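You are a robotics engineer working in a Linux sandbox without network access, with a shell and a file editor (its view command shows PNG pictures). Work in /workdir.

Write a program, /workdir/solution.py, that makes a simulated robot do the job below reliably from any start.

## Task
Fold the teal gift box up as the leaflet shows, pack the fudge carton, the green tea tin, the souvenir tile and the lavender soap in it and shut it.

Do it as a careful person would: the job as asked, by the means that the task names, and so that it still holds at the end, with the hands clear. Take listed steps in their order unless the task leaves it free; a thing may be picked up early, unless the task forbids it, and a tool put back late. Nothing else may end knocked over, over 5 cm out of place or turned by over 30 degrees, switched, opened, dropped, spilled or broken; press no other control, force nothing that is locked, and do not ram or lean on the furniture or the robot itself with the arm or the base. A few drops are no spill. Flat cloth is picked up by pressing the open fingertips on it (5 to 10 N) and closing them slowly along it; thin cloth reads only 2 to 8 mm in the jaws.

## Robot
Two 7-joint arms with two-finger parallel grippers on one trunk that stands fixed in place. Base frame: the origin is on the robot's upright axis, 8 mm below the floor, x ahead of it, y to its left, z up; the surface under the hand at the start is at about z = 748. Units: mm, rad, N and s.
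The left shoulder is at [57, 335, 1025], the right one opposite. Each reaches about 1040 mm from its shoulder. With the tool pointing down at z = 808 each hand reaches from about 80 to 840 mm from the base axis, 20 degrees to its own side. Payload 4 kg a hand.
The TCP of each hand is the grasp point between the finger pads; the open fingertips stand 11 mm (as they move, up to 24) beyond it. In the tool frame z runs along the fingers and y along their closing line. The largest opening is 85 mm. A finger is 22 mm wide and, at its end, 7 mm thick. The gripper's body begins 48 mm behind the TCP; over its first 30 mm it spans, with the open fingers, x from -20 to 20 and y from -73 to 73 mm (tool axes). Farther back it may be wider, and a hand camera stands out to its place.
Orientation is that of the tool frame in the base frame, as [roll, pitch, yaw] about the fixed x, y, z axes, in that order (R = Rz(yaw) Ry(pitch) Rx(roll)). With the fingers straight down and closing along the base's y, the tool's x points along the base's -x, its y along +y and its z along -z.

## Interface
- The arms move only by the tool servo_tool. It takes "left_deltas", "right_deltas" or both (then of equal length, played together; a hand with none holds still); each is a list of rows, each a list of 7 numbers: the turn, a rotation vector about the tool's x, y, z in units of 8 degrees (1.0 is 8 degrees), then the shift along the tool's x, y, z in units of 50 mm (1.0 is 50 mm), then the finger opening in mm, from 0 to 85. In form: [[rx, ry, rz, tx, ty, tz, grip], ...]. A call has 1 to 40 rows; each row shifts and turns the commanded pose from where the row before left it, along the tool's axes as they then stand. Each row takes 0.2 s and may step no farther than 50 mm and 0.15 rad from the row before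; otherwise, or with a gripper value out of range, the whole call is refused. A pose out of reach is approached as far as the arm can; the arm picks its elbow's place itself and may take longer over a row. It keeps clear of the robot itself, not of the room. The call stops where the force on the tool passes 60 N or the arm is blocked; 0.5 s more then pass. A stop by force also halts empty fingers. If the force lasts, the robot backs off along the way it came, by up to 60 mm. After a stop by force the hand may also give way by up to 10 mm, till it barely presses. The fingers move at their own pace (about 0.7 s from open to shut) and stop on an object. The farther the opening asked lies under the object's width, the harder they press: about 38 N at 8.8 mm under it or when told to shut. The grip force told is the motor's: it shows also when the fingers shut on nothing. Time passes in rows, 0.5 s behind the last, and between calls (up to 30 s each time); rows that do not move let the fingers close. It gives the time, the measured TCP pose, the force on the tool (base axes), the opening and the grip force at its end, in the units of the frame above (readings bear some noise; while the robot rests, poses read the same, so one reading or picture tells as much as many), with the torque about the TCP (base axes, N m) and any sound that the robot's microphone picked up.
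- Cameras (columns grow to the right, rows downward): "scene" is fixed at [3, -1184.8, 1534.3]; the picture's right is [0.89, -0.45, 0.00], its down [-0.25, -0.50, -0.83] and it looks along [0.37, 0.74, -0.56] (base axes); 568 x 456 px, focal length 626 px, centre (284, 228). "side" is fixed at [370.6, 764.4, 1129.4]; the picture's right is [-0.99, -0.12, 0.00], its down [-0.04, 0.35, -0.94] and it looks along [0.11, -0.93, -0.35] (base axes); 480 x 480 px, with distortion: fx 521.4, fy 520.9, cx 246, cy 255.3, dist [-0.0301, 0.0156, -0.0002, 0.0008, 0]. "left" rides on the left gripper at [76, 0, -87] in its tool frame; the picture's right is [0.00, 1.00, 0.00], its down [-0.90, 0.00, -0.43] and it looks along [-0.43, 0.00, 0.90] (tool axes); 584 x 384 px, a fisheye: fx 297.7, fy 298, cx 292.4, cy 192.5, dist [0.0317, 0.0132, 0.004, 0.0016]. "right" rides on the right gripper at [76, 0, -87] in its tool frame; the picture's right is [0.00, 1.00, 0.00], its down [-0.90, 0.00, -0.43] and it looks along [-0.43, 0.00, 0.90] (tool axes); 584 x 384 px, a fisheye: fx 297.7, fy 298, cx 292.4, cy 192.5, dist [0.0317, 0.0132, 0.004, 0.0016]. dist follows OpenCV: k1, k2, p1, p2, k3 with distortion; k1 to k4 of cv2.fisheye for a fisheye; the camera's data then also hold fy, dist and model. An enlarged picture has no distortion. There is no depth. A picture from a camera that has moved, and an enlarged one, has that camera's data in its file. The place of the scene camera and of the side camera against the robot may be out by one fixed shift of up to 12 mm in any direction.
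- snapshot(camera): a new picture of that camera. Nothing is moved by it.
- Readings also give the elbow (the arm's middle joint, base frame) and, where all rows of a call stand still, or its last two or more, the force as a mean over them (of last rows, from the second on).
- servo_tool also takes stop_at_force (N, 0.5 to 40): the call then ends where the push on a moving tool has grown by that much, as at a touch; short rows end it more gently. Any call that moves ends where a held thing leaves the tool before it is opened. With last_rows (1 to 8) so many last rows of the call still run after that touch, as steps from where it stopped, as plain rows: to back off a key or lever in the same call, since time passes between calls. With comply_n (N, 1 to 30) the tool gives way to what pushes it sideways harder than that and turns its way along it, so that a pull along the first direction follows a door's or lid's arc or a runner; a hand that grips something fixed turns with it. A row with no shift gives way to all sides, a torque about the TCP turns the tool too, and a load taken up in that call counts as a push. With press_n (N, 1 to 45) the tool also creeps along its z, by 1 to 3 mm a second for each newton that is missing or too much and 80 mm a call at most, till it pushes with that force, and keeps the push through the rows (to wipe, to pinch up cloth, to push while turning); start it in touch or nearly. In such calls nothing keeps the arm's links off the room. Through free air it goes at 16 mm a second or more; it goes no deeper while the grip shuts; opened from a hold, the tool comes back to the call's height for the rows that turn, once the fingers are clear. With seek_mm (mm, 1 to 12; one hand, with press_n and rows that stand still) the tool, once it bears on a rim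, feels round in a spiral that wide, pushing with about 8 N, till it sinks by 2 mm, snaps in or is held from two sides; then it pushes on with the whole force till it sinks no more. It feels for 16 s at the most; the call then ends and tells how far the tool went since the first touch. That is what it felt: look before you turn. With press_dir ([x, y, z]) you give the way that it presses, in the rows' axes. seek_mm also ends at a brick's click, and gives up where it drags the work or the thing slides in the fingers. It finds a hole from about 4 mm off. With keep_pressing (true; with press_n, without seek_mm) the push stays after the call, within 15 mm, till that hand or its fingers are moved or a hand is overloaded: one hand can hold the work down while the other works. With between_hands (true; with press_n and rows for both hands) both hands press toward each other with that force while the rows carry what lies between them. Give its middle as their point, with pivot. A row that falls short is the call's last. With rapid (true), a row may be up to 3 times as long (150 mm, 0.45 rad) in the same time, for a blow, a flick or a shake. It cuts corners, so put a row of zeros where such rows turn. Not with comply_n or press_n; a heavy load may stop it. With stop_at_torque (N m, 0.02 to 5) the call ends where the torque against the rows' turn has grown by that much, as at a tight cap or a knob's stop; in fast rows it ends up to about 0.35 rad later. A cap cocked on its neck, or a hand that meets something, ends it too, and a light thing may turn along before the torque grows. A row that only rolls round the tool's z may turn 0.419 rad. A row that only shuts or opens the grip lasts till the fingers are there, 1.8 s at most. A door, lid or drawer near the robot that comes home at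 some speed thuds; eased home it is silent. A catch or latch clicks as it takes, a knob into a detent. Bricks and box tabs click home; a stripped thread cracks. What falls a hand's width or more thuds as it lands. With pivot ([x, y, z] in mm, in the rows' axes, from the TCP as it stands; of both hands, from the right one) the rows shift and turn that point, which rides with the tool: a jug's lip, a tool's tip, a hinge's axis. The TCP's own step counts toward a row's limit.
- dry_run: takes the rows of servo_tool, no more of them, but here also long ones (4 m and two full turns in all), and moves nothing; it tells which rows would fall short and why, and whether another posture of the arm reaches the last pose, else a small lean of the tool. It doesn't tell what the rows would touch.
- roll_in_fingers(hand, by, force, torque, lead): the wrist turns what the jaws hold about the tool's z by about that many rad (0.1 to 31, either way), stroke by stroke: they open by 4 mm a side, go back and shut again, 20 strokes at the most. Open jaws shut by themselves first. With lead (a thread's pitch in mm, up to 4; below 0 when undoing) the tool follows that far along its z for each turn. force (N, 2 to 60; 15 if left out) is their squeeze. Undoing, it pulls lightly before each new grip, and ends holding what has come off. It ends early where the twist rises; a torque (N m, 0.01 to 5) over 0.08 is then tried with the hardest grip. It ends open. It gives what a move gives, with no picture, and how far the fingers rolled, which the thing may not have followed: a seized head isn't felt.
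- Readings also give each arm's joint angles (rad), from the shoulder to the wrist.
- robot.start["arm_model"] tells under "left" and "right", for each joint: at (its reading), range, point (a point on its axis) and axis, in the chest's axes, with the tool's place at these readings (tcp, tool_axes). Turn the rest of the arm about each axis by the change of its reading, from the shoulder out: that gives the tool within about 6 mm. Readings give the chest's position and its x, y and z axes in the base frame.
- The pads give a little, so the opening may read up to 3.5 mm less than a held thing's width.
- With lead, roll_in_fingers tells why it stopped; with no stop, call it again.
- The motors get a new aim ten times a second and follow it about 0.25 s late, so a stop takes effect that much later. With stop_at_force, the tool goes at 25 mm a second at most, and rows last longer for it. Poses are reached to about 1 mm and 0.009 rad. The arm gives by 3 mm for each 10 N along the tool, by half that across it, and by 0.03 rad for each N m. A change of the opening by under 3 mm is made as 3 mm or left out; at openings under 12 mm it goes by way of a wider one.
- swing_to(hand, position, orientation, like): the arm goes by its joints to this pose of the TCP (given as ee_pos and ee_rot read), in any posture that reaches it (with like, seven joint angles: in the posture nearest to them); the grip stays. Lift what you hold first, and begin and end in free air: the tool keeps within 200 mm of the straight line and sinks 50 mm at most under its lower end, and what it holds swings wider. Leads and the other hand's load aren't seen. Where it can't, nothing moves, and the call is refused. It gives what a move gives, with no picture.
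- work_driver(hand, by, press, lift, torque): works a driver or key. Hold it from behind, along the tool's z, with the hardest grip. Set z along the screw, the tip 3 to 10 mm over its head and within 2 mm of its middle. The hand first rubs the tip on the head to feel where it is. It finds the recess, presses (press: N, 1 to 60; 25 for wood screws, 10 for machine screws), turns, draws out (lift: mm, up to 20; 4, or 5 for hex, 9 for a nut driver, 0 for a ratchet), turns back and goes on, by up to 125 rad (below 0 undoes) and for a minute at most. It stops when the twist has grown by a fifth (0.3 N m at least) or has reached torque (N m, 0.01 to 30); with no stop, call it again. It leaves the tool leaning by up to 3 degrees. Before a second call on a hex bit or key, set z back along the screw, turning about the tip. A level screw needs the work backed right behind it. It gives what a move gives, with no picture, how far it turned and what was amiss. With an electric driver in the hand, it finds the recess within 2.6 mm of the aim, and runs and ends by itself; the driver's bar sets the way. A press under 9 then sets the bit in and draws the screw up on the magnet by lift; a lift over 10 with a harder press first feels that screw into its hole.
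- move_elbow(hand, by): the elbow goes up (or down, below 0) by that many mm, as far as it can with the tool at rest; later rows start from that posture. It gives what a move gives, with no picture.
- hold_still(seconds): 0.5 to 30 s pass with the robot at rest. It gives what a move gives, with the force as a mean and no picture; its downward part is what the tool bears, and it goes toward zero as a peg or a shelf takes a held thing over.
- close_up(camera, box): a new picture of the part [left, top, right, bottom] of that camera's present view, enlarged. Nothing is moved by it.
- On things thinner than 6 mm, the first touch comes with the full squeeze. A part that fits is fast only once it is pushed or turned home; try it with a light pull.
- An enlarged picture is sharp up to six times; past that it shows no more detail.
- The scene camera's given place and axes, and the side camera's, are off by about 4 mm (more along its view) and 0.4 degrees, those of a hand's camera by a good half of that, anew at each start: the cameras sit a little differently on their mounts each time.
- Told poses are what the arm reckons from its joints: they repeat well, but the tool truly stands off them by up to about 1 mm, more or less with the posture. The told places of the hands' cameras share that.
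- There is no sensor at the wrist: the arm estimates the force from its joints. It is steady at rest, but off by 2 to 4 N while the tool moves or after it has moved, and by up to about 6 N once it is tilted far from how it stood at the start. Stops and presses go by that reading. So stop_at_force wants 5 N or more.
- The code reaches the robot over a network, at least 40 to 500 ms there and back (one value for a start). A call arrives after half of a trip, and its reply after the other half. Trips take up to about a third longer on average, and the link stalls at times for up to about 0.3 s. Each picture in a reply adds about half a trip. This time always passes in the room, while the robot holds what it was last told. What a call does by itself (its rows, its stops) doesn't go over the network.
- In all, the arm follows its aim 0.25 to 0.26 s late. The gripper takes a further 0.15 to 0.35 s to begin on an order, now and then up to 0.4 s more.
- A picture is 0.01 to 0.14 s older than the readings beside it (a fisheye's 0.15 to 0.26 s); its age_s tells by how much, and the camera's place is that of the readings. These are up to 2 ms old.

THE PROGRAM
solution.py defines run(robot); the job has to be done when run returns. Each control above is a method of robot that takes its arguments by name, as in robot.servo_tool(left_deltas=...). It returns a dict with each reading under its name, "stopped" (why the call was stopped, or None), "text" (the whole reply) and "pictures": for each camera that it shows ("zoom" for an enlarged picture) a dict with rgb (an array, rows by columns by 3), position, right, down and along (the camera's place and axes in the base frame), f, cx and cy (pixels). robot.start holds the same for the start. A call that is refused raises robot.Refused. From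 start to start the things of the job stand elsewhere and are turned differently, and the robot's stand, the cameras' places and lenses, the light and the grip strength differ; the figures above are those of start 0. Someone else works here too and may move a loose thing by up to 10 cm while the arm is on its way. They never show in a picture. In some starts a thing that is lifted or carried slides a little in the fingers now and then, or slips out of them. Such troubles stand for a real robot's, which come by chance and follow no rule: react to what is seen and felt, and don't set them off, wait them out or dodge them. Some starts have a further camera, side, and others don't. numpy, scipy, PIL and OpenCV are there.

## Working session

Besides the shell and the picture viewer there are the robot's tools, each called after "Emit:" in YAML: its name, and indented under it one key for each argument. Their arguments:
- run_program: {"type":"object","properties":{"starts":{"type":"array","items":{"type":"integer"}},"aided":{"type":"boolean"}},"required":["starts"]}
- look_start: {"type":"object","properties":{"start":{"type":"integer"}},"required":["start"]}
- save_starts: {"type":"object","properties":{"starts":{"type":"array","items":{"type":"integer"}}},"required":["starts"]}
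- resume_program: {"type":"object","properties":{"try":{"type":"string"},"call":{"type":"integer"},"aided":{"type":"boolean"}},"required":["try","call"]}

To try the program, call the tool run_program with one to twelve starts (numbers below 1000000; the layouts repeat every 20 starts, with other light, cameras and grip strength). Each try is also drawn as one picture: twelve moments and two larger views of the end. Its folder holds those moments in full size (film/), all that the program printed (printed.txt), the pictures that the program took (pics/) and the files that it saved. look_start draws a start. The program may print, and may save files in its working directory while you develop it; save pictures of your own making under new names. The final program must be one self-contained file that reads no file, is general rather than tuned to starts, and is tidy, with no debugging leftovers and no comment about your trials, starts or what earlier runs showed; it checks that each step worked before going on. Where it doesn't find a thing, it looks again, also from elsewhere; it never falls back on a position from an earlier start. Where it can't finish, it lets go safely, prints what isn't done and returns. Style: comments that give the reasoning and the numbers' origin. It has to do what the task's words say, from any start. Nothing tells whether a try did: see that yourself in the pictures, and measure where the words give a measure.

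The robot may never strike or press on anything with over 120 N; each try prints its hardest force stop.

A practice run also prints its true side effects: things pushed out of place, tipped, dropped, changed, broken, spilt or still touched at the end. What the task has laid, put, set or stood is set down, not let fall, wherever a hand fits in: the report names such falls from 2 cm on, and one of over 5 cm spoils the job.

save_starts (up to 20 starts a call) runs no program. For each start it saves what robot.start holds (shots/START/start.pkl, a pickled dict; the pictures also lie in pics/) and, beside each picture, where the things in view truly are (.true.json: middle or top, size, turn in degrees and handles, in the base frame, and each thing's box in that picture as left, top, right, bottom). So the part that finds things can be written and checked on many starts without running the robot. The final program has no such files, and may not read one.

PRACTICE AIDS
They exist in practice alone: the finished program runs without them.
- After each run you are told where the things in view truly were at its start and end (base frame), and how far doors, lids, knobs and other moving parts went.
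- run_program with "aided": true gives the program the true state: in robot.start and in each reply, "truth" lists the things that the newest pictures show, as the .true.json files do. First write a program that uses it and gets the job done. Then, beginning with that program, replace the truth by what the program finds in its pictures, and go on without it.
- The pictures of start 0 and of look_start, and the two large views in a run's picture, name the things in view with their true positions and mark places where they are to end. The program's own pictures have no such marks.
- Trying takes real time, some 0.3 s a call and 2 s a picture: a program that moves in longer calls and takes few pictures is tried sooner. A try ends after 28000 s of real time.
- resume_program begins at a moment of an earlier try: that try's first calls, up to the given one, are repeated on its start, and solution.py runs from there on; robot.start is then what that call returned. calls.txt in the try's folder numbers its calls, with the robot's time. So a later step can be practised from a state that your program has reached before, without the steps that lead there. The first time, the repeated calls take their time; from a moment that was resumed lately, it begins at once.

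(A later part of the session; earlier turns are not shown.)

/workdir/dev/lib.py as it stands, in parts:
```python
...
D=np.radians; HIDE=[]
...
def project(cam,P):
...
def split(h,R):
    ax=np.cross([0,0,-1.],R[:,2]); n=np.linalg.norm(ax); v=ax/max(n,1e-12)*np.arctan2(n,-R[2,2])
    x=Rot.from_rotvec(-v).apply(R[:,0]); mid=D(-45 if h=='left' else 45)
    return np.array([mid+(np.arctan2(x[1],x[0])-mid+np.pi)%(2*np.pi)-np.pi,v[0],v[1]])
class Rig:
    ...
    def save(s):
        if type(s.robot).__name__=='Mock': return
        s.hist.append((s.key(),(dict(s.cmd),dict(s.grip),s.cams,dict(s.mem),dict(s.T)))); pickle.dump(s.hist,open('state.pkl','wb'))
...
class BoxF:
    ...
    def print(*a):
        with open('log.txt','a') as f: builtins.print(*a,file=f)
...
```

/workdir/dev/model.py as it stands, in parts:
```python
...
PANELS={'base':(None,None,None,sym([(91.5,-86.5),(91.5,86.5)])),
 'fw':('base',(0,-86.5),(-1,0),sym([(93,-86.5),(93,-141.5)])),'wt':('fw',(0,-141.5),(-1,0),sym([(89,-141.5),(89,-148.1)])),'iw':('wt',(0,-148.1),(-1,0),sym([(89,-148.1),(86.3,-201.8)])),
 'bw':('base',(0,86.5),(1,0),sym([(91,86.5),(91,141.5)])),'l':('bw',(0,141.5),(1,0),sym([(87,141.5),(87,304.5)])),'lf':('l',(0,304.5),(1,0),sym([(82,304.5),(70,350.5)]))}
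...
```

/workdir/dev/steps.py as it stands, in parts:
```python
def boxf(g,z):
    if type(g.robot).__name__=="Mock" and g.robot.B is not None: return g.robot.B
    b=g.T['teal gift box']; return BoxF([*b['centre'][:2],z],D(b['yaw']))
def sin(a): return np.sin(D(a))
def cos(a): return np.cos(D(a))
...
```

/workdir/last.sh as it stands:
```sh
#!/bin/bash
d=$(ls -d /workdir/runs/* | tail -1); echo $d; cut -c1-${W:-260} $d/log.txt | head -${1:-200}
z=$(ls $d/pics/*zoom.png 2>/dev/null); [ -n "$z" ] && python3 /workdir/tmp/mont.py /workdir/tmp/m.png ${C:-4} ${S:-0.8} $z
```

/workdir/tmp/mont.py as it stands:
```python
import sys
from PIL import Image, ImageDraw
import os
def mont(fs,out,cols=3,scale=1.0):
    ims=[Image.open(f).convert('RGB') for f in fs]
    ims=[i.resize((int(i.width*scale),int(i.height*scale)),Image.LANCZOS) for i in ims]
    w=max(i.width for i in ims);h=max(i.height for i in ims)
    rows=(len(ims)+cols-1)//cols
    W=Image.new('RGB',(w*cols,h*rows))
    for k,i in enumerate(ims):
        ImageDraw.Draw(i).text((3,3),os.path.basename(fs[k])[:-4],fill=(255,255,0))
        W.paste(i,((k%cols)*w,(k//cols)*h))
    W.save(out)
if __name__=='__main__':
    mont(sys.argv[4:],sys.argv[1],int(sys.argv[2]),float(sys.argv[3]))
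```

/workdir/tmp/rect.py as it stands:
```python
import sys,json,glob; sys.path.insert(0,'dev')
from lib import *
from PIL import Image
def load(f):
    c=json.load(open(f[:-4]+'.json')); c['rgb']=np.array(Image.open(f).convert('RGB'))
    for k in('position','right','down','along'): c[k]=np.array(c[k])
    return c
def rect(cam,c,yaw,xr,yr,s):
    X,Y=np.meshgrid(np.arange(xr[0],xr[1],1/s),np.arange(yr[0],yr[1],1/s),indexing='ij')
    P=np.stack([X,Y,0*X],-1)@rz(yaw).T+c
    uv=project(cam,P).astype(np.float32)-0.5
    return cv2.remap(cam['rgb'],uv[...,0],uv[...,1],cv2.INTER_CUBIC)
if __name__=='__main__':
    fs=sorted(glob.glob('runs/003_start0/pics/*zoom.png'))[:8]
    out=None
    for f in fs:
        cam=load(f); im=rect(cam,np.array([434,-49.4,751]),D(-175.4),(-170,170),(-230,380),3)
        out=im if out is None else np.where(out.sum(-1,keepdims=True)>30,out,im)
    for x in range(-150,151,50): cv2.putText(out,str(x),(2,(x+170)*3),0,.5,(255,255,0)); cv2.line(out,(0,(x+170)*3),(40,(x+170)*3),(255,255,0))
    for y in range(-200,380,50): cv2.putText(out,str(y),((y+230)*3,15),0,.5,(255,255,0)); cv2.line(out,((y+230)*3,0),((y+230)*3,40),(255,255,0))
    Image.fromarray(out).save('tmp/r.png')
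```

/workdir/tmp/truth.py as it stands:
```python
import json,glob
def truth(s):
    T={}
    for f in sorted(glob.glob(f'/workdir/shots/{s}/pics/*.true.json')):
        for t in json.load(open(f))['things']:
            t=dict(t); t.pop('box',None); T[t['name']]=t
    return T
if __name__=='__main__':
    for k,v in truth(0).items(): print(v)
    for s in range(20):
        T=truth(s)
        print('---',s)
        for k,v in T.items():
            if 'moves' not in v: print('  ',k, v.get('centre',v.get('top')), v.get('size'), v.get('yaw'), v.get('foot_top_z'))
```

```bash
cd /workdir && C=4 S=0.8 ./last.sh
```

```text
/workdir/runs/027_start7
#1 360s   | llw=97 l=16 lf=56 rlw=96 box 430 95 747 -180 t0
#4 364s block  r 0,272,139 F 3,0,1 w0.0 l 0,-99,39 F -4,0,3 w60.5 | llw=97 l=16 lf=56 rlw=96 box 430 95 747 -180 t0
#6 369s 130  r 1,109,67 F 2,2,1 w85.3 l 0,-99,39 F -3,0,3 w60.5 | bw=78 lbe=89 llw=97 l=26 lf=56 rbe=89 rlw=96 box 430 97 747 180 t0
#7 371s 100  r 1,78,66 F 1,3,2 w85.7 l 0,-99,39 F -3,-2,3 w60.5 | bw=90 lbe=90 llw=97 l=36 lf=56 rbe=90 rlw=96 box 430 96 749 180 t2
#8 372s 41  r 1,64,66 F 3,3,2 w86.4 l 0,-99,39 F -3,-2,3 w60.5 | bw=90 lbe=90 llw=97 l=46 lf=56 rbe=90 rlw=96 box 430 97 748 180 t1
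#9 374s 25  r 1,56,59 F 2,2,2 w86.4 l 0,-99,39 F -3,-2,3 w60.5 | bw=90 lbe=90 llw=97 l=63 lf=56 rbe=90 rlw=96 box 430 97 747 -180 t0
#14 379s flap  r 0,58,58 F 2,4,2 w85.3 l -0,-72,88 F -3,-4,4 w60.8 | bw=88 lbe=90 llw=97 l=68 lf=111 rbe=90 rlw=96 box 429 94 747 180 t0
#16 381s in  r -0,53,53 F 1,3,5 w85.7 l -0,-82,59 F -3,1,8 w60.8 | bw=90 lbe=90 llw=97 l=76 lf=103 rbe=90 rlw=96 box 429 93 747 180 t0
#17 383s 6  r -0,51,51 F 2,4,7 w86.4 l -1,-83,58 F -3,-1,6 w60.8 | bw=89 lbe=90 llw=97 l=82 lf=100 rbe=90 rlw=96 box 429 93 747 180 t0
#20 387s press  r 0,49,47 F 0,-0,1 w85.3 l -0,-66,53 F -2,0,8 w60.8 | bw=88 lbe=90 llw=97 l=94 lf=85 rbe=90 rlw=96 box 428 99 747 180 t0
#24 402s end  | bw=88 lbe=90 llw=97 l=94 lf=85 rbe=90 rlw=96 box 428 99 747 180 t0
#26 402s end  | bw=88 lbe=90 llw=97 l=94 lf=85 rbe=90 rlw=96 box 428 99 747 180 t0
```

View /workdir/tmp/m.png

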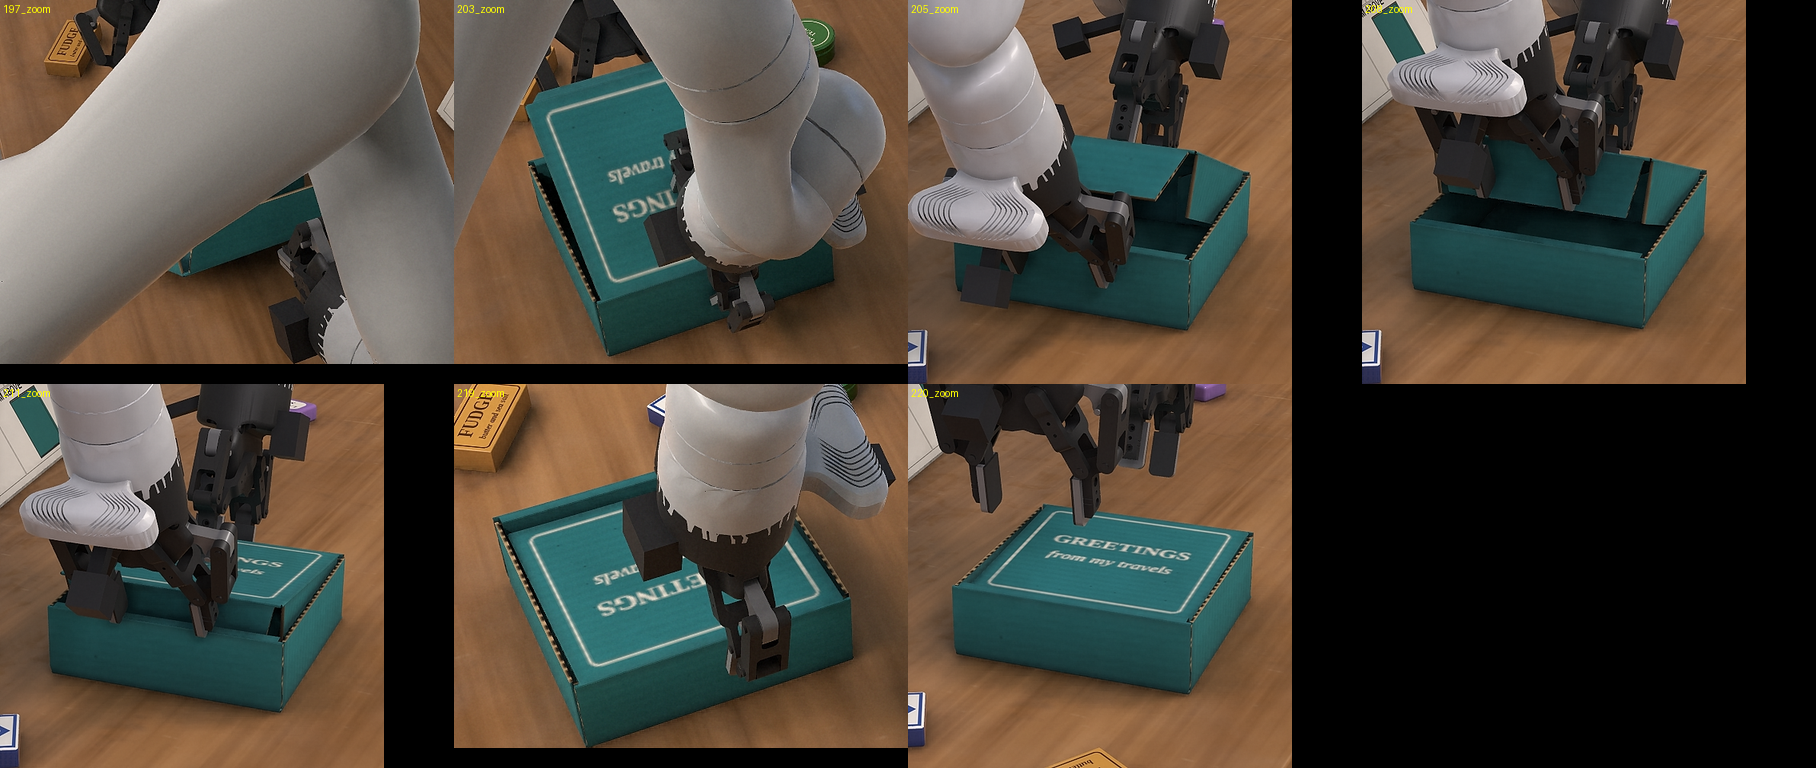

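```bash
cd /workdir && python3 tmp/mont.py tmp/m.png 5 0.62 $(for i in $(seq 0 19); do echo shots/$i/pics/000_scene.png; done); python3 tmp/mont.py tmp/m2.png 5 0.62 $(for i in $(seq 0 19); do echo shots/$i/pics/000_left.png; done); ls shots/0/pics
```

```text
000_left.json
000_left.png
000_left.true.json
000_right.json
000_right.png
000_right.true.json
000_scene.json
000_scene.png
000_scene.true.json
000_side.json
000_side.png
000_side.true.json
```

View /workdir/tmp/m.png

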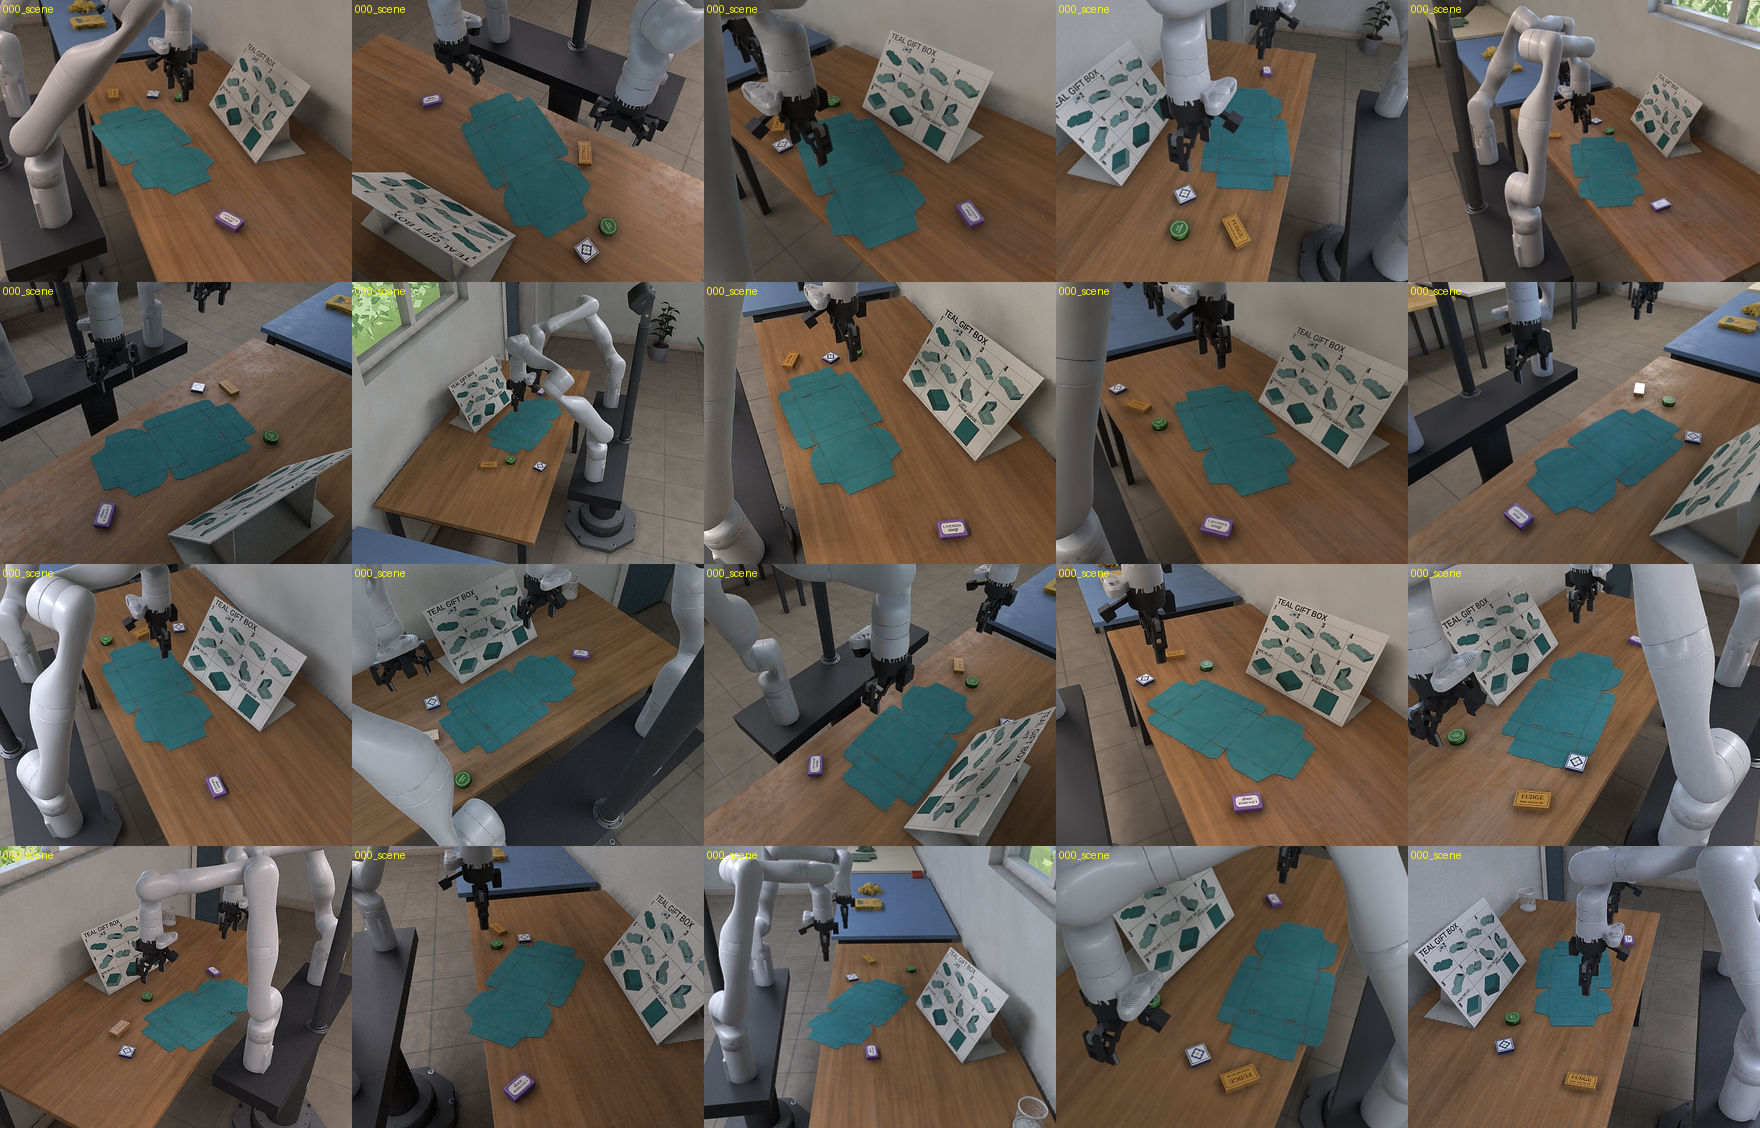

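View /workdir/tmp/m2.png

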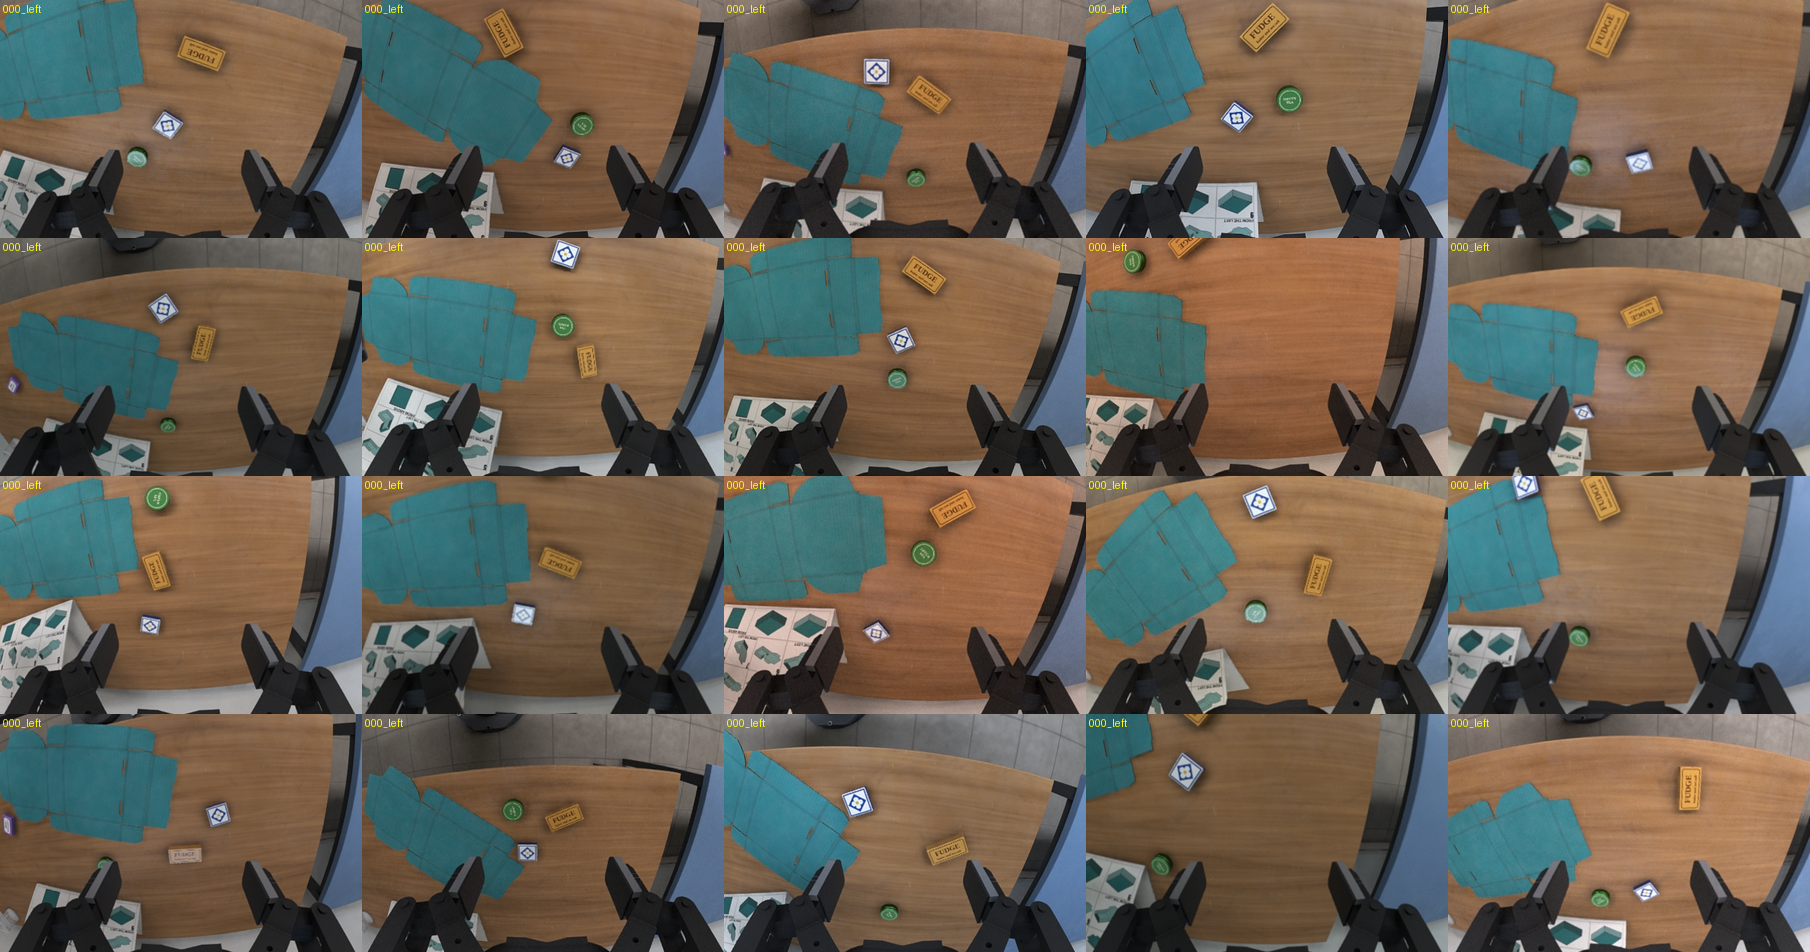

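```bash
cd /workdir && cat > tmp/lay.py <<'E'
import sys; sys.path[:0]=['dev','tmp']
from truth import truth
from model import *
import cv2
S=0.28; W,H=int(1400*S),int(950*S)
out=np.full((H*4,W*5,3),255,np.uint8)
def rz(a): return np.array([[np.cos(a),-np.sin(a)],[np.sin(a),np.cos(a)]])
for s in range(20):
    T=truth(s); im=np.full((H,W,3),245,np.uint8)
    def px(P): P=np.array(P); return np.int32(np.stack([(700-P[...,1])*S,(1130-P[...,0])*S],-1))
    b=T['teal gift box']
    for n,v in PANELS.items(): cv2.fillPoly(im,[px(np.array(v[3])@rz(np.radians(b['yaw'])).T+b['centre'][:2])],(150,140,0))
    for k,v in T.items():
        if k.startswith('teal'): continue
        c=v.get('centre',v.get('top')); z=v.get('size')
        if s in(0,14) or not any(w in k for w in('fudge','tin','tile','soap')): print(s,k,c,z,v.get('yaw'),v.get('tilt'),v.get('foot_top_z'))
        P=np.array([[1,1],[1,-1],[-1,-1],[-1,1]])*z[:2]/2@rz(np.radians(v.get('yaw',0))).T+c[:2]
        cv2.polylines(im,[px(P)],True,(0,0,200),1)
    for x in(250,470,700): cv2.line(im,tuple(px([x,700])),tuple(px([x,-700])),(180,180,180))
    cv2.line(im,tuple(px([200,0])),tuple(px([1100,0])),(180,180,180))
    cv2.putText(im,str(s),(3,14),0,.5,(0,0,0)); cv2.rectangle(im,(0,0),(W-1,H-1),(0,0,0))
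    out[s//5*H:s//5*H+H,s%5*W:s%5*W+W]=im
cv2.imwrite('tmp/m.png',out)
E
python3 tmp/lay.py; cat shots/0/pics/000_left.json; python3 -c "
import pickle,numpy as np
for s in range(20):
    d=pickle.load(open(f'/workdir/shots/{s}/start.pkl','rb')); print(s,d['left_ee_pos'],d['left_ee_rot'],d['left_joint angles'],d['right_ee_pos'],d['right_joint angles'], round(d['pictures']['left']['f']), list(d['pictures']))
print(d['arm_model']['left']['range'])
"
```

```text
0 fudge carton [442.0, 276.0, 758.0] [85.0, 42.0, 20.0] -109.0 0 [748.0, 768.0]
0 green tea tin [688.0, 128.0, 759.0] [52.0, 52.0, 21.0] 38.0 0 [748.0, 769.0]
0 souvenir tile [597.0, 207.0, 756.0] [50.0, 50.0, 16.0] 145.0 0 [748.0, 764.0]
0 lavender soap [480.0, -574.0, 758.0] [70.0, 44.0, 20.0] -66.0 0 [748.0, 768.0]
14 fudge carton [403.0, 400.0, 747.0] [85.0, 42.0, 20.0] -157.0 0 [737.0, 757.0]
14 green tea tin [716.0, 328.0, 747.0] [52.0, 52.0, 21.0] 24.0 0 [737.0, 758.0]
14 souvenir tile [363.0, 250.0, 745.0] [50.0, 50.0, 16.0] 101.0 0 [737.0, 753.0]
14 lavender soap [436.0, -417.0, 747.0] [70.0, 44.0, 20.0] 169.0 0 [737.0, 757.0]
14 gift box leaflet [808.0, -43.0, 870.0] [420.0, 193.0, 265.0] -87.0 0 [737.0, 1002.0]
{"position": [413.3, 238.1, 1120.8], "right": [-0.0009, 1.0, -0.0004], "down": [0.9028, 0.001, 0.4302], "along": [0.4302, -0.0, -0.9028], "f": 297.7, "cx": 292.4, "cy": 192.5, "fy": 298.0, "dist": [0.0317, 0.0132, 0.004, 0.0016], "model": "fisheye", "age_s": 0.24}0 [488.2, 238.7, 1034.9] [3.141, 0.0, 3.141] [-0.534, 0.667, -1.351, 1.477, 0.649, 1.511, 2.337] [474.7, -265.3, 1013.0] [-0.642, 0.679, -1.398, 1.587, 0.672, 1.45, 2.337] 298 ['scene', 'right', 'left', 'side']
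1 [525.3, 325.3, 1034.2] [-3.142, 0.0, 3.142] [-0.682, 0.805, -1.47, 1.382, 0.801, 1.628, 2.459] [527.1, -132.0, 1006.5] [0.035, 0.586, -0.649, 1.3, 0.349, 1.367, 2.47] 298 ['scene', 'right', 'left', 'side']
2 [469.2, 416.7, 1031.7] [3.141, 0.002, 3.141] [0.18, 0.293, 0.527, 1.59, -0.152, 1.299, -2.772] [376.3, 7.4, 1028.9] [0.815, 0.384, 0.0, 1.433, 0.0, 1.325, 2.327] 298 ['scene', 'right', 'left', 'side']
3 [532.4, 397.9, 1022.6] [3.141, 0.0, 3.14] [0.117, 0.433, 0.408, 1.407, -0.171, 1.337, -2.843] [530.5, -117.2, 1012.4] [0.08, 0.6, -0.63, 1.25, 0.344, 1.396, 2.457] 298 ['scene', 'right', 'left', 'side']
4 [491.3, 425.9, 995.8] [3.142, 0.0, 3.141] [0.524, 0.555, 1.189, 1.606, -0.525, 1.342, -2.405] [374.0, -36.4, 1031.8] [0.66, 0.312, -0.122, 1.532, 0.038, 1.3, 2.354] 298 ['scene', 'right', 'left', 'side']
5 [464.1, 282.8, 1075.3] [3.14, 0.0, 3.14] [-0.168, 0.255, -0.374, 1.487, 0.094, 1.417, 2.934] [524.9, -139.2, 1006.6] [0.012, 0.576, -0.656, 1.319, 0.347, 1.358, 2.48] 298 ['scene', 'right', 'left', 'side']
6 [447.5, 308.8, 1081.8] [-3.141, 0.002, -3.141] [-0.834, 0.663, -1.634, 1.51, 0.665, 1.656, 2.391] [459.3, -22.3, 981.6] [0.545, 0.522, -0.18, 1.379, 0.094, 1.248, 2.41] 298 ['scene', 'right', 'left', 'side']
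7 [442.5, 315.7, 1072.8] [-3.141, 0.0, -3.141] [-0.86, 0.475, -1.375, 1.55, 0.466, 1.499, 2.616] [453.9, -73.1, 1058.0] [0.387, 0.408, -0.295, 1.323, 0.119, 1.428, 2.466] 298 ['scene', 'right', 'left', 'side']
8 [484.5, 398.0, 1031.3] [-3.141, 0.002, 3.141] [0.461, 0.384, 0.899, 1.562, -0.305, 1.344, -2.67] [447.2, -107.4, 1063.1] [0.202, 0.37, -0.471, 1.389, 0.168, 1.421, 2.471] 298 ['scene', 'right', 'left', 'side']
9 [508.4, 410.3, 1079.5] [3.141, -0.004, 3.141] [0.41, 0.438, 0.948, 1.346, -0.351, 1.534, -2.637] [451.1, -89.5, 1039.9] [0.19, 0.426, -0.552, 1.403, 0.222, 1.374, 2.395] 298 ['scene', 'right', 'left', 'side']
10 [486.6, 452.1, 1082.9] [3.141, 0.0, 3.14] [0.461, 0.492, 1.232, 1.384, -0.463, 1.58, -2.414] [454.7, -69.5, 1085.4] [0.435, 0.401, -0.234, 1.237, 0.091, 1.511, 2.484] 298 ['scene', 'right', 'left', 'side']
11 [470.1, 272.2, 1051.7] [-3.141, 0.0, 3.142] [-0.243, 0.304, -0.518, 1.522, 0.152, 1.356, 2.854] [440.2, -133.0, 1071.0] [0.007, 0.354, -0.679, 1.428, 0.222, 1.435, 2.457] 298 ['scene', 'right', 'left', 'side']
12 [496.6, 220.3, 1050.5] [-3.141, 0.0, 3.142] [-0.332, 0.494, -0.937, 1.401, 0.396, 1.442, 2.545] [476.0, -262.5, 1075.7] [-0.592, 0.525, -1.251, 1.426, 0.497, 1.539, 2.51] 298 ['scene', 'right', 'left', 'side']
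13 [479.3, 387.2, 1034.5] [-3.14, 0.0, -3.138] [0.267, 0.307, 0.553, 1.567, -0.166, 1.314, -2.838] [376.4, -1.6, 1081.9] [0.836, 0.344, 0.052, 1.319, -0.017, 1.478, 2.356] 298 ['scene', 'right', 'left', 'side']
14 [512.5, 450.5, 1009.1] [-3.142, 0.001, -3.142] [0.34, 0.529, 0.981, 1.484, -0.443, 1.363, -2.475] [530.5, -117.2, 981.5] [0.099, 0.609, -0.574, 1.321, 0.328, 1.306, 2.464] 298 ['scene', 'right', 'left', 'side']
15 [405.7, 478.6, 1085.0] [-3.14, 0.002, -3.138] [0.023, 0.159, 0.52, 1.576, -0.08, 1.428, -2.641] [376.5, 3.8, 1048.0] [0.805, 0.368, -0.007, 1.395, 0.002, 1.377, 2.33] 298 ['scene', 'right', 'left', 'side']
16 [439.3, 318.7, 1077.2] [3.14, 0.0, 3.14] [2.21, -0.768, 1.304, 1.602, 0.747, 1.735, 2.288] [454.5, -69.8, 1035.8] [0.384, 0.426, -0.307, 1.37, 0.127, 1.367, 2.449] 298 ['scene', 'right', 'left', 'side']
17 [467.3, 398.9, 1006.4] [-3.14, 0.0, 3.142] [0.56, 0.405, 1.04, 1.672, -0.363, 1.276, -2.588] [374.9, -29.8, 1053.3] [0.695, 0.311, -0.089, 1.464, 0.028, 1.368, 2.358] 298 ['scene', 'right', 'left', 'side']
18 [544.6, 519.2, 981.5] [3.142, 0.0, -3.141] [0.068, 0.63, 0.796, 1.34, -0.447, 1.353, -2.416] [452.4, -82.6, 1028.8] [0.279, 0.424, -0.431, 1.417, 0.178, 1.339, 2.426] 298 ['scene', 'right', 'left', 'side']
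19 [483.9, 247.5, 1013.6] [3.141, 0.0, 3.142] [-0.351, 0.436, -0.803, 1.552, 0.321, 1.29, 2.648] [512.1, -179.9, 995.7] [-0.173, 0.571, -0.82, 1.435, 0.417, 1.319, 2.468] 298 ['scene', 'right', 'left', 'side']
[[-3.05433, 3.05433], [-2.19911, 2.19911], [-3.05433, 3.05433], [0.03491, 2.53073], [-3.05433, 3.05433], [-2.04204, 2.04204], [-3.05433, 3.05433]]
```

View /workdir/tmp/m.png

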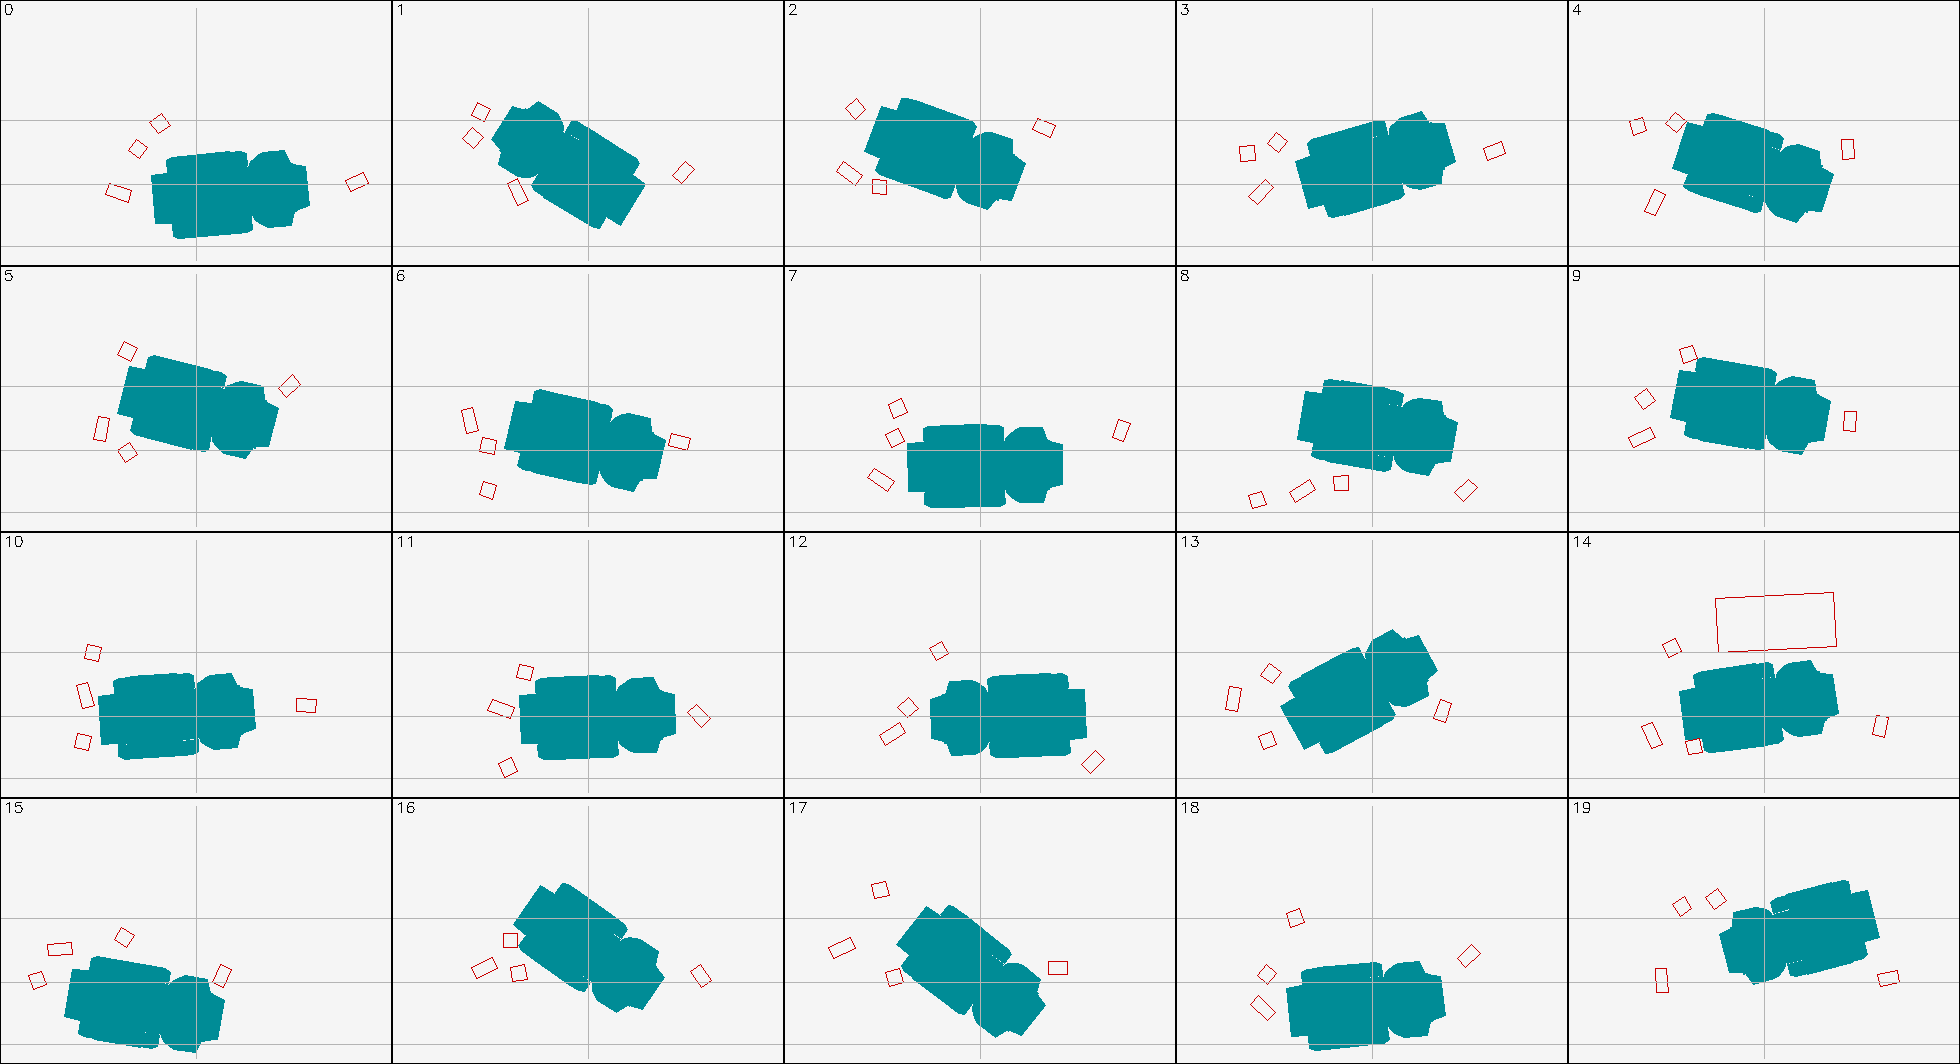

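```bash
cd /workdir && cat > tmp/crops.py <<'E'
import sys; sys.path[:0]=['dev','tmp']
from truth import truth
from rect import *
rows=[]
for name in('fudge carton','green tea tin','souvenir tile','lavender soap'):
    L=[]
    for s in range(20):
        t=truth(s)[name]; c=np.array([*t['centre'][:2],t['foot_top_z'][1]])
        for cn in('left','right','side','scene'):
            cam=load(f'shots/{s}/pics/000_{cn}.png'); uv=project(cam,c); H,W=cam['rgb'].shape[:2]
            if 45<uv[0]<W-45 and 40<uv[1]<(H-40 if cn[0]=='s' else 215):
                d=cam['position']-c; r=np.linalg.norm(d); L.append((r/cam['f']*(r/d[2])**.5,rect(cam,c,D(t['yaw']+90),(-35,35),(-55,55),4)))
    L.sort(key=lambda x:x[0]); print(name,[round(x[0],2) for x in L[:8]])
    ref=L[0][1]; acc=[]
    g=lambda i: cv2.GaussianBlur(i.mean(-1).astype(np.float32),(0,0),2)
    for _,im in L[:8]:
        try:
            cc,M=cv2.findTransformECC(g(ref),g(im),np.float32([[1,0,0],[0,1,0]])+np.float32([[0,0,1],[0,0,0]])*cv2.phaseCorrelate(g(ref),g(im))[0][0]*0,cv2.MOTION_EUCLIDEAN,(3,200,1e-6),None,15)
        except Exception: continue
        if cc>.8: acc.append((M,im))
    sh=np.mean([M@[220,140,1]-[220,140] for M,_ in acc],0); print(len(acc),sh/4)
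    A=np.mean([cv2.warpAffine(im,M-np.c_[np.zeros((2,2)),sh],(440,280),flags=cv2.INTER_CUBIC|cv2.WARP_INVERSE_MAP,borderMode=cv2.BORDER_REPLICATE) for M,im in acc],0).astype(np.uint8)
    np.save('tmp/avg_'+name.split()[-1],A)
    for x in range(-50,51,10): cv2.line(A,(220+4*x,0),(220+4*x,8+8*(x==0)),(255,255,0))
    for x in range(-30,31,10): cv2.line(A,(0,140+4*x),(8+8*(x==0),140+4*x),(255,255,0))
    rows.append(np.vstack([A,L[0][1],L[1][1]]))
Image.fromarray(np.hstack(rows)).save('tmp/m.png')
E
python3 tmp/crops.py
```

```text
fudge carton [np.float64(1.06), np.float64(1.15), np.float64(1.2), np.float64(1.23), np.float64(1.28), np.float64(1.28), np.float64(1.3), np.float64(1.33)]
2 [0.  1.9]
green tea tin [np.float64(1.27), np.float64(1.29), np.float64(1.44), np.float64(1.48), np.float64(1.52), np.float64(1.59), np.float64(1.64), np.float64(1.71)]
4 [-1.5 -1.7]
souvenir tile [np.float64(1.21), np.float64(1.22), np.float64(1.24), np.float64(1.26), np.float64(1.37), np.float64(1.42), np.float64(1.44), np.float64(1.47)]
8 [ 0.5 -0.4]
lavender soap [np.float64(1.44), np.float64(1.56), np.float64(1.56), np.float64(1.58), np.float64(1.62), np.float64(1.63), np.float64(1.67), np.float64(1.71)]
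8 [-2.1  1.1]
```

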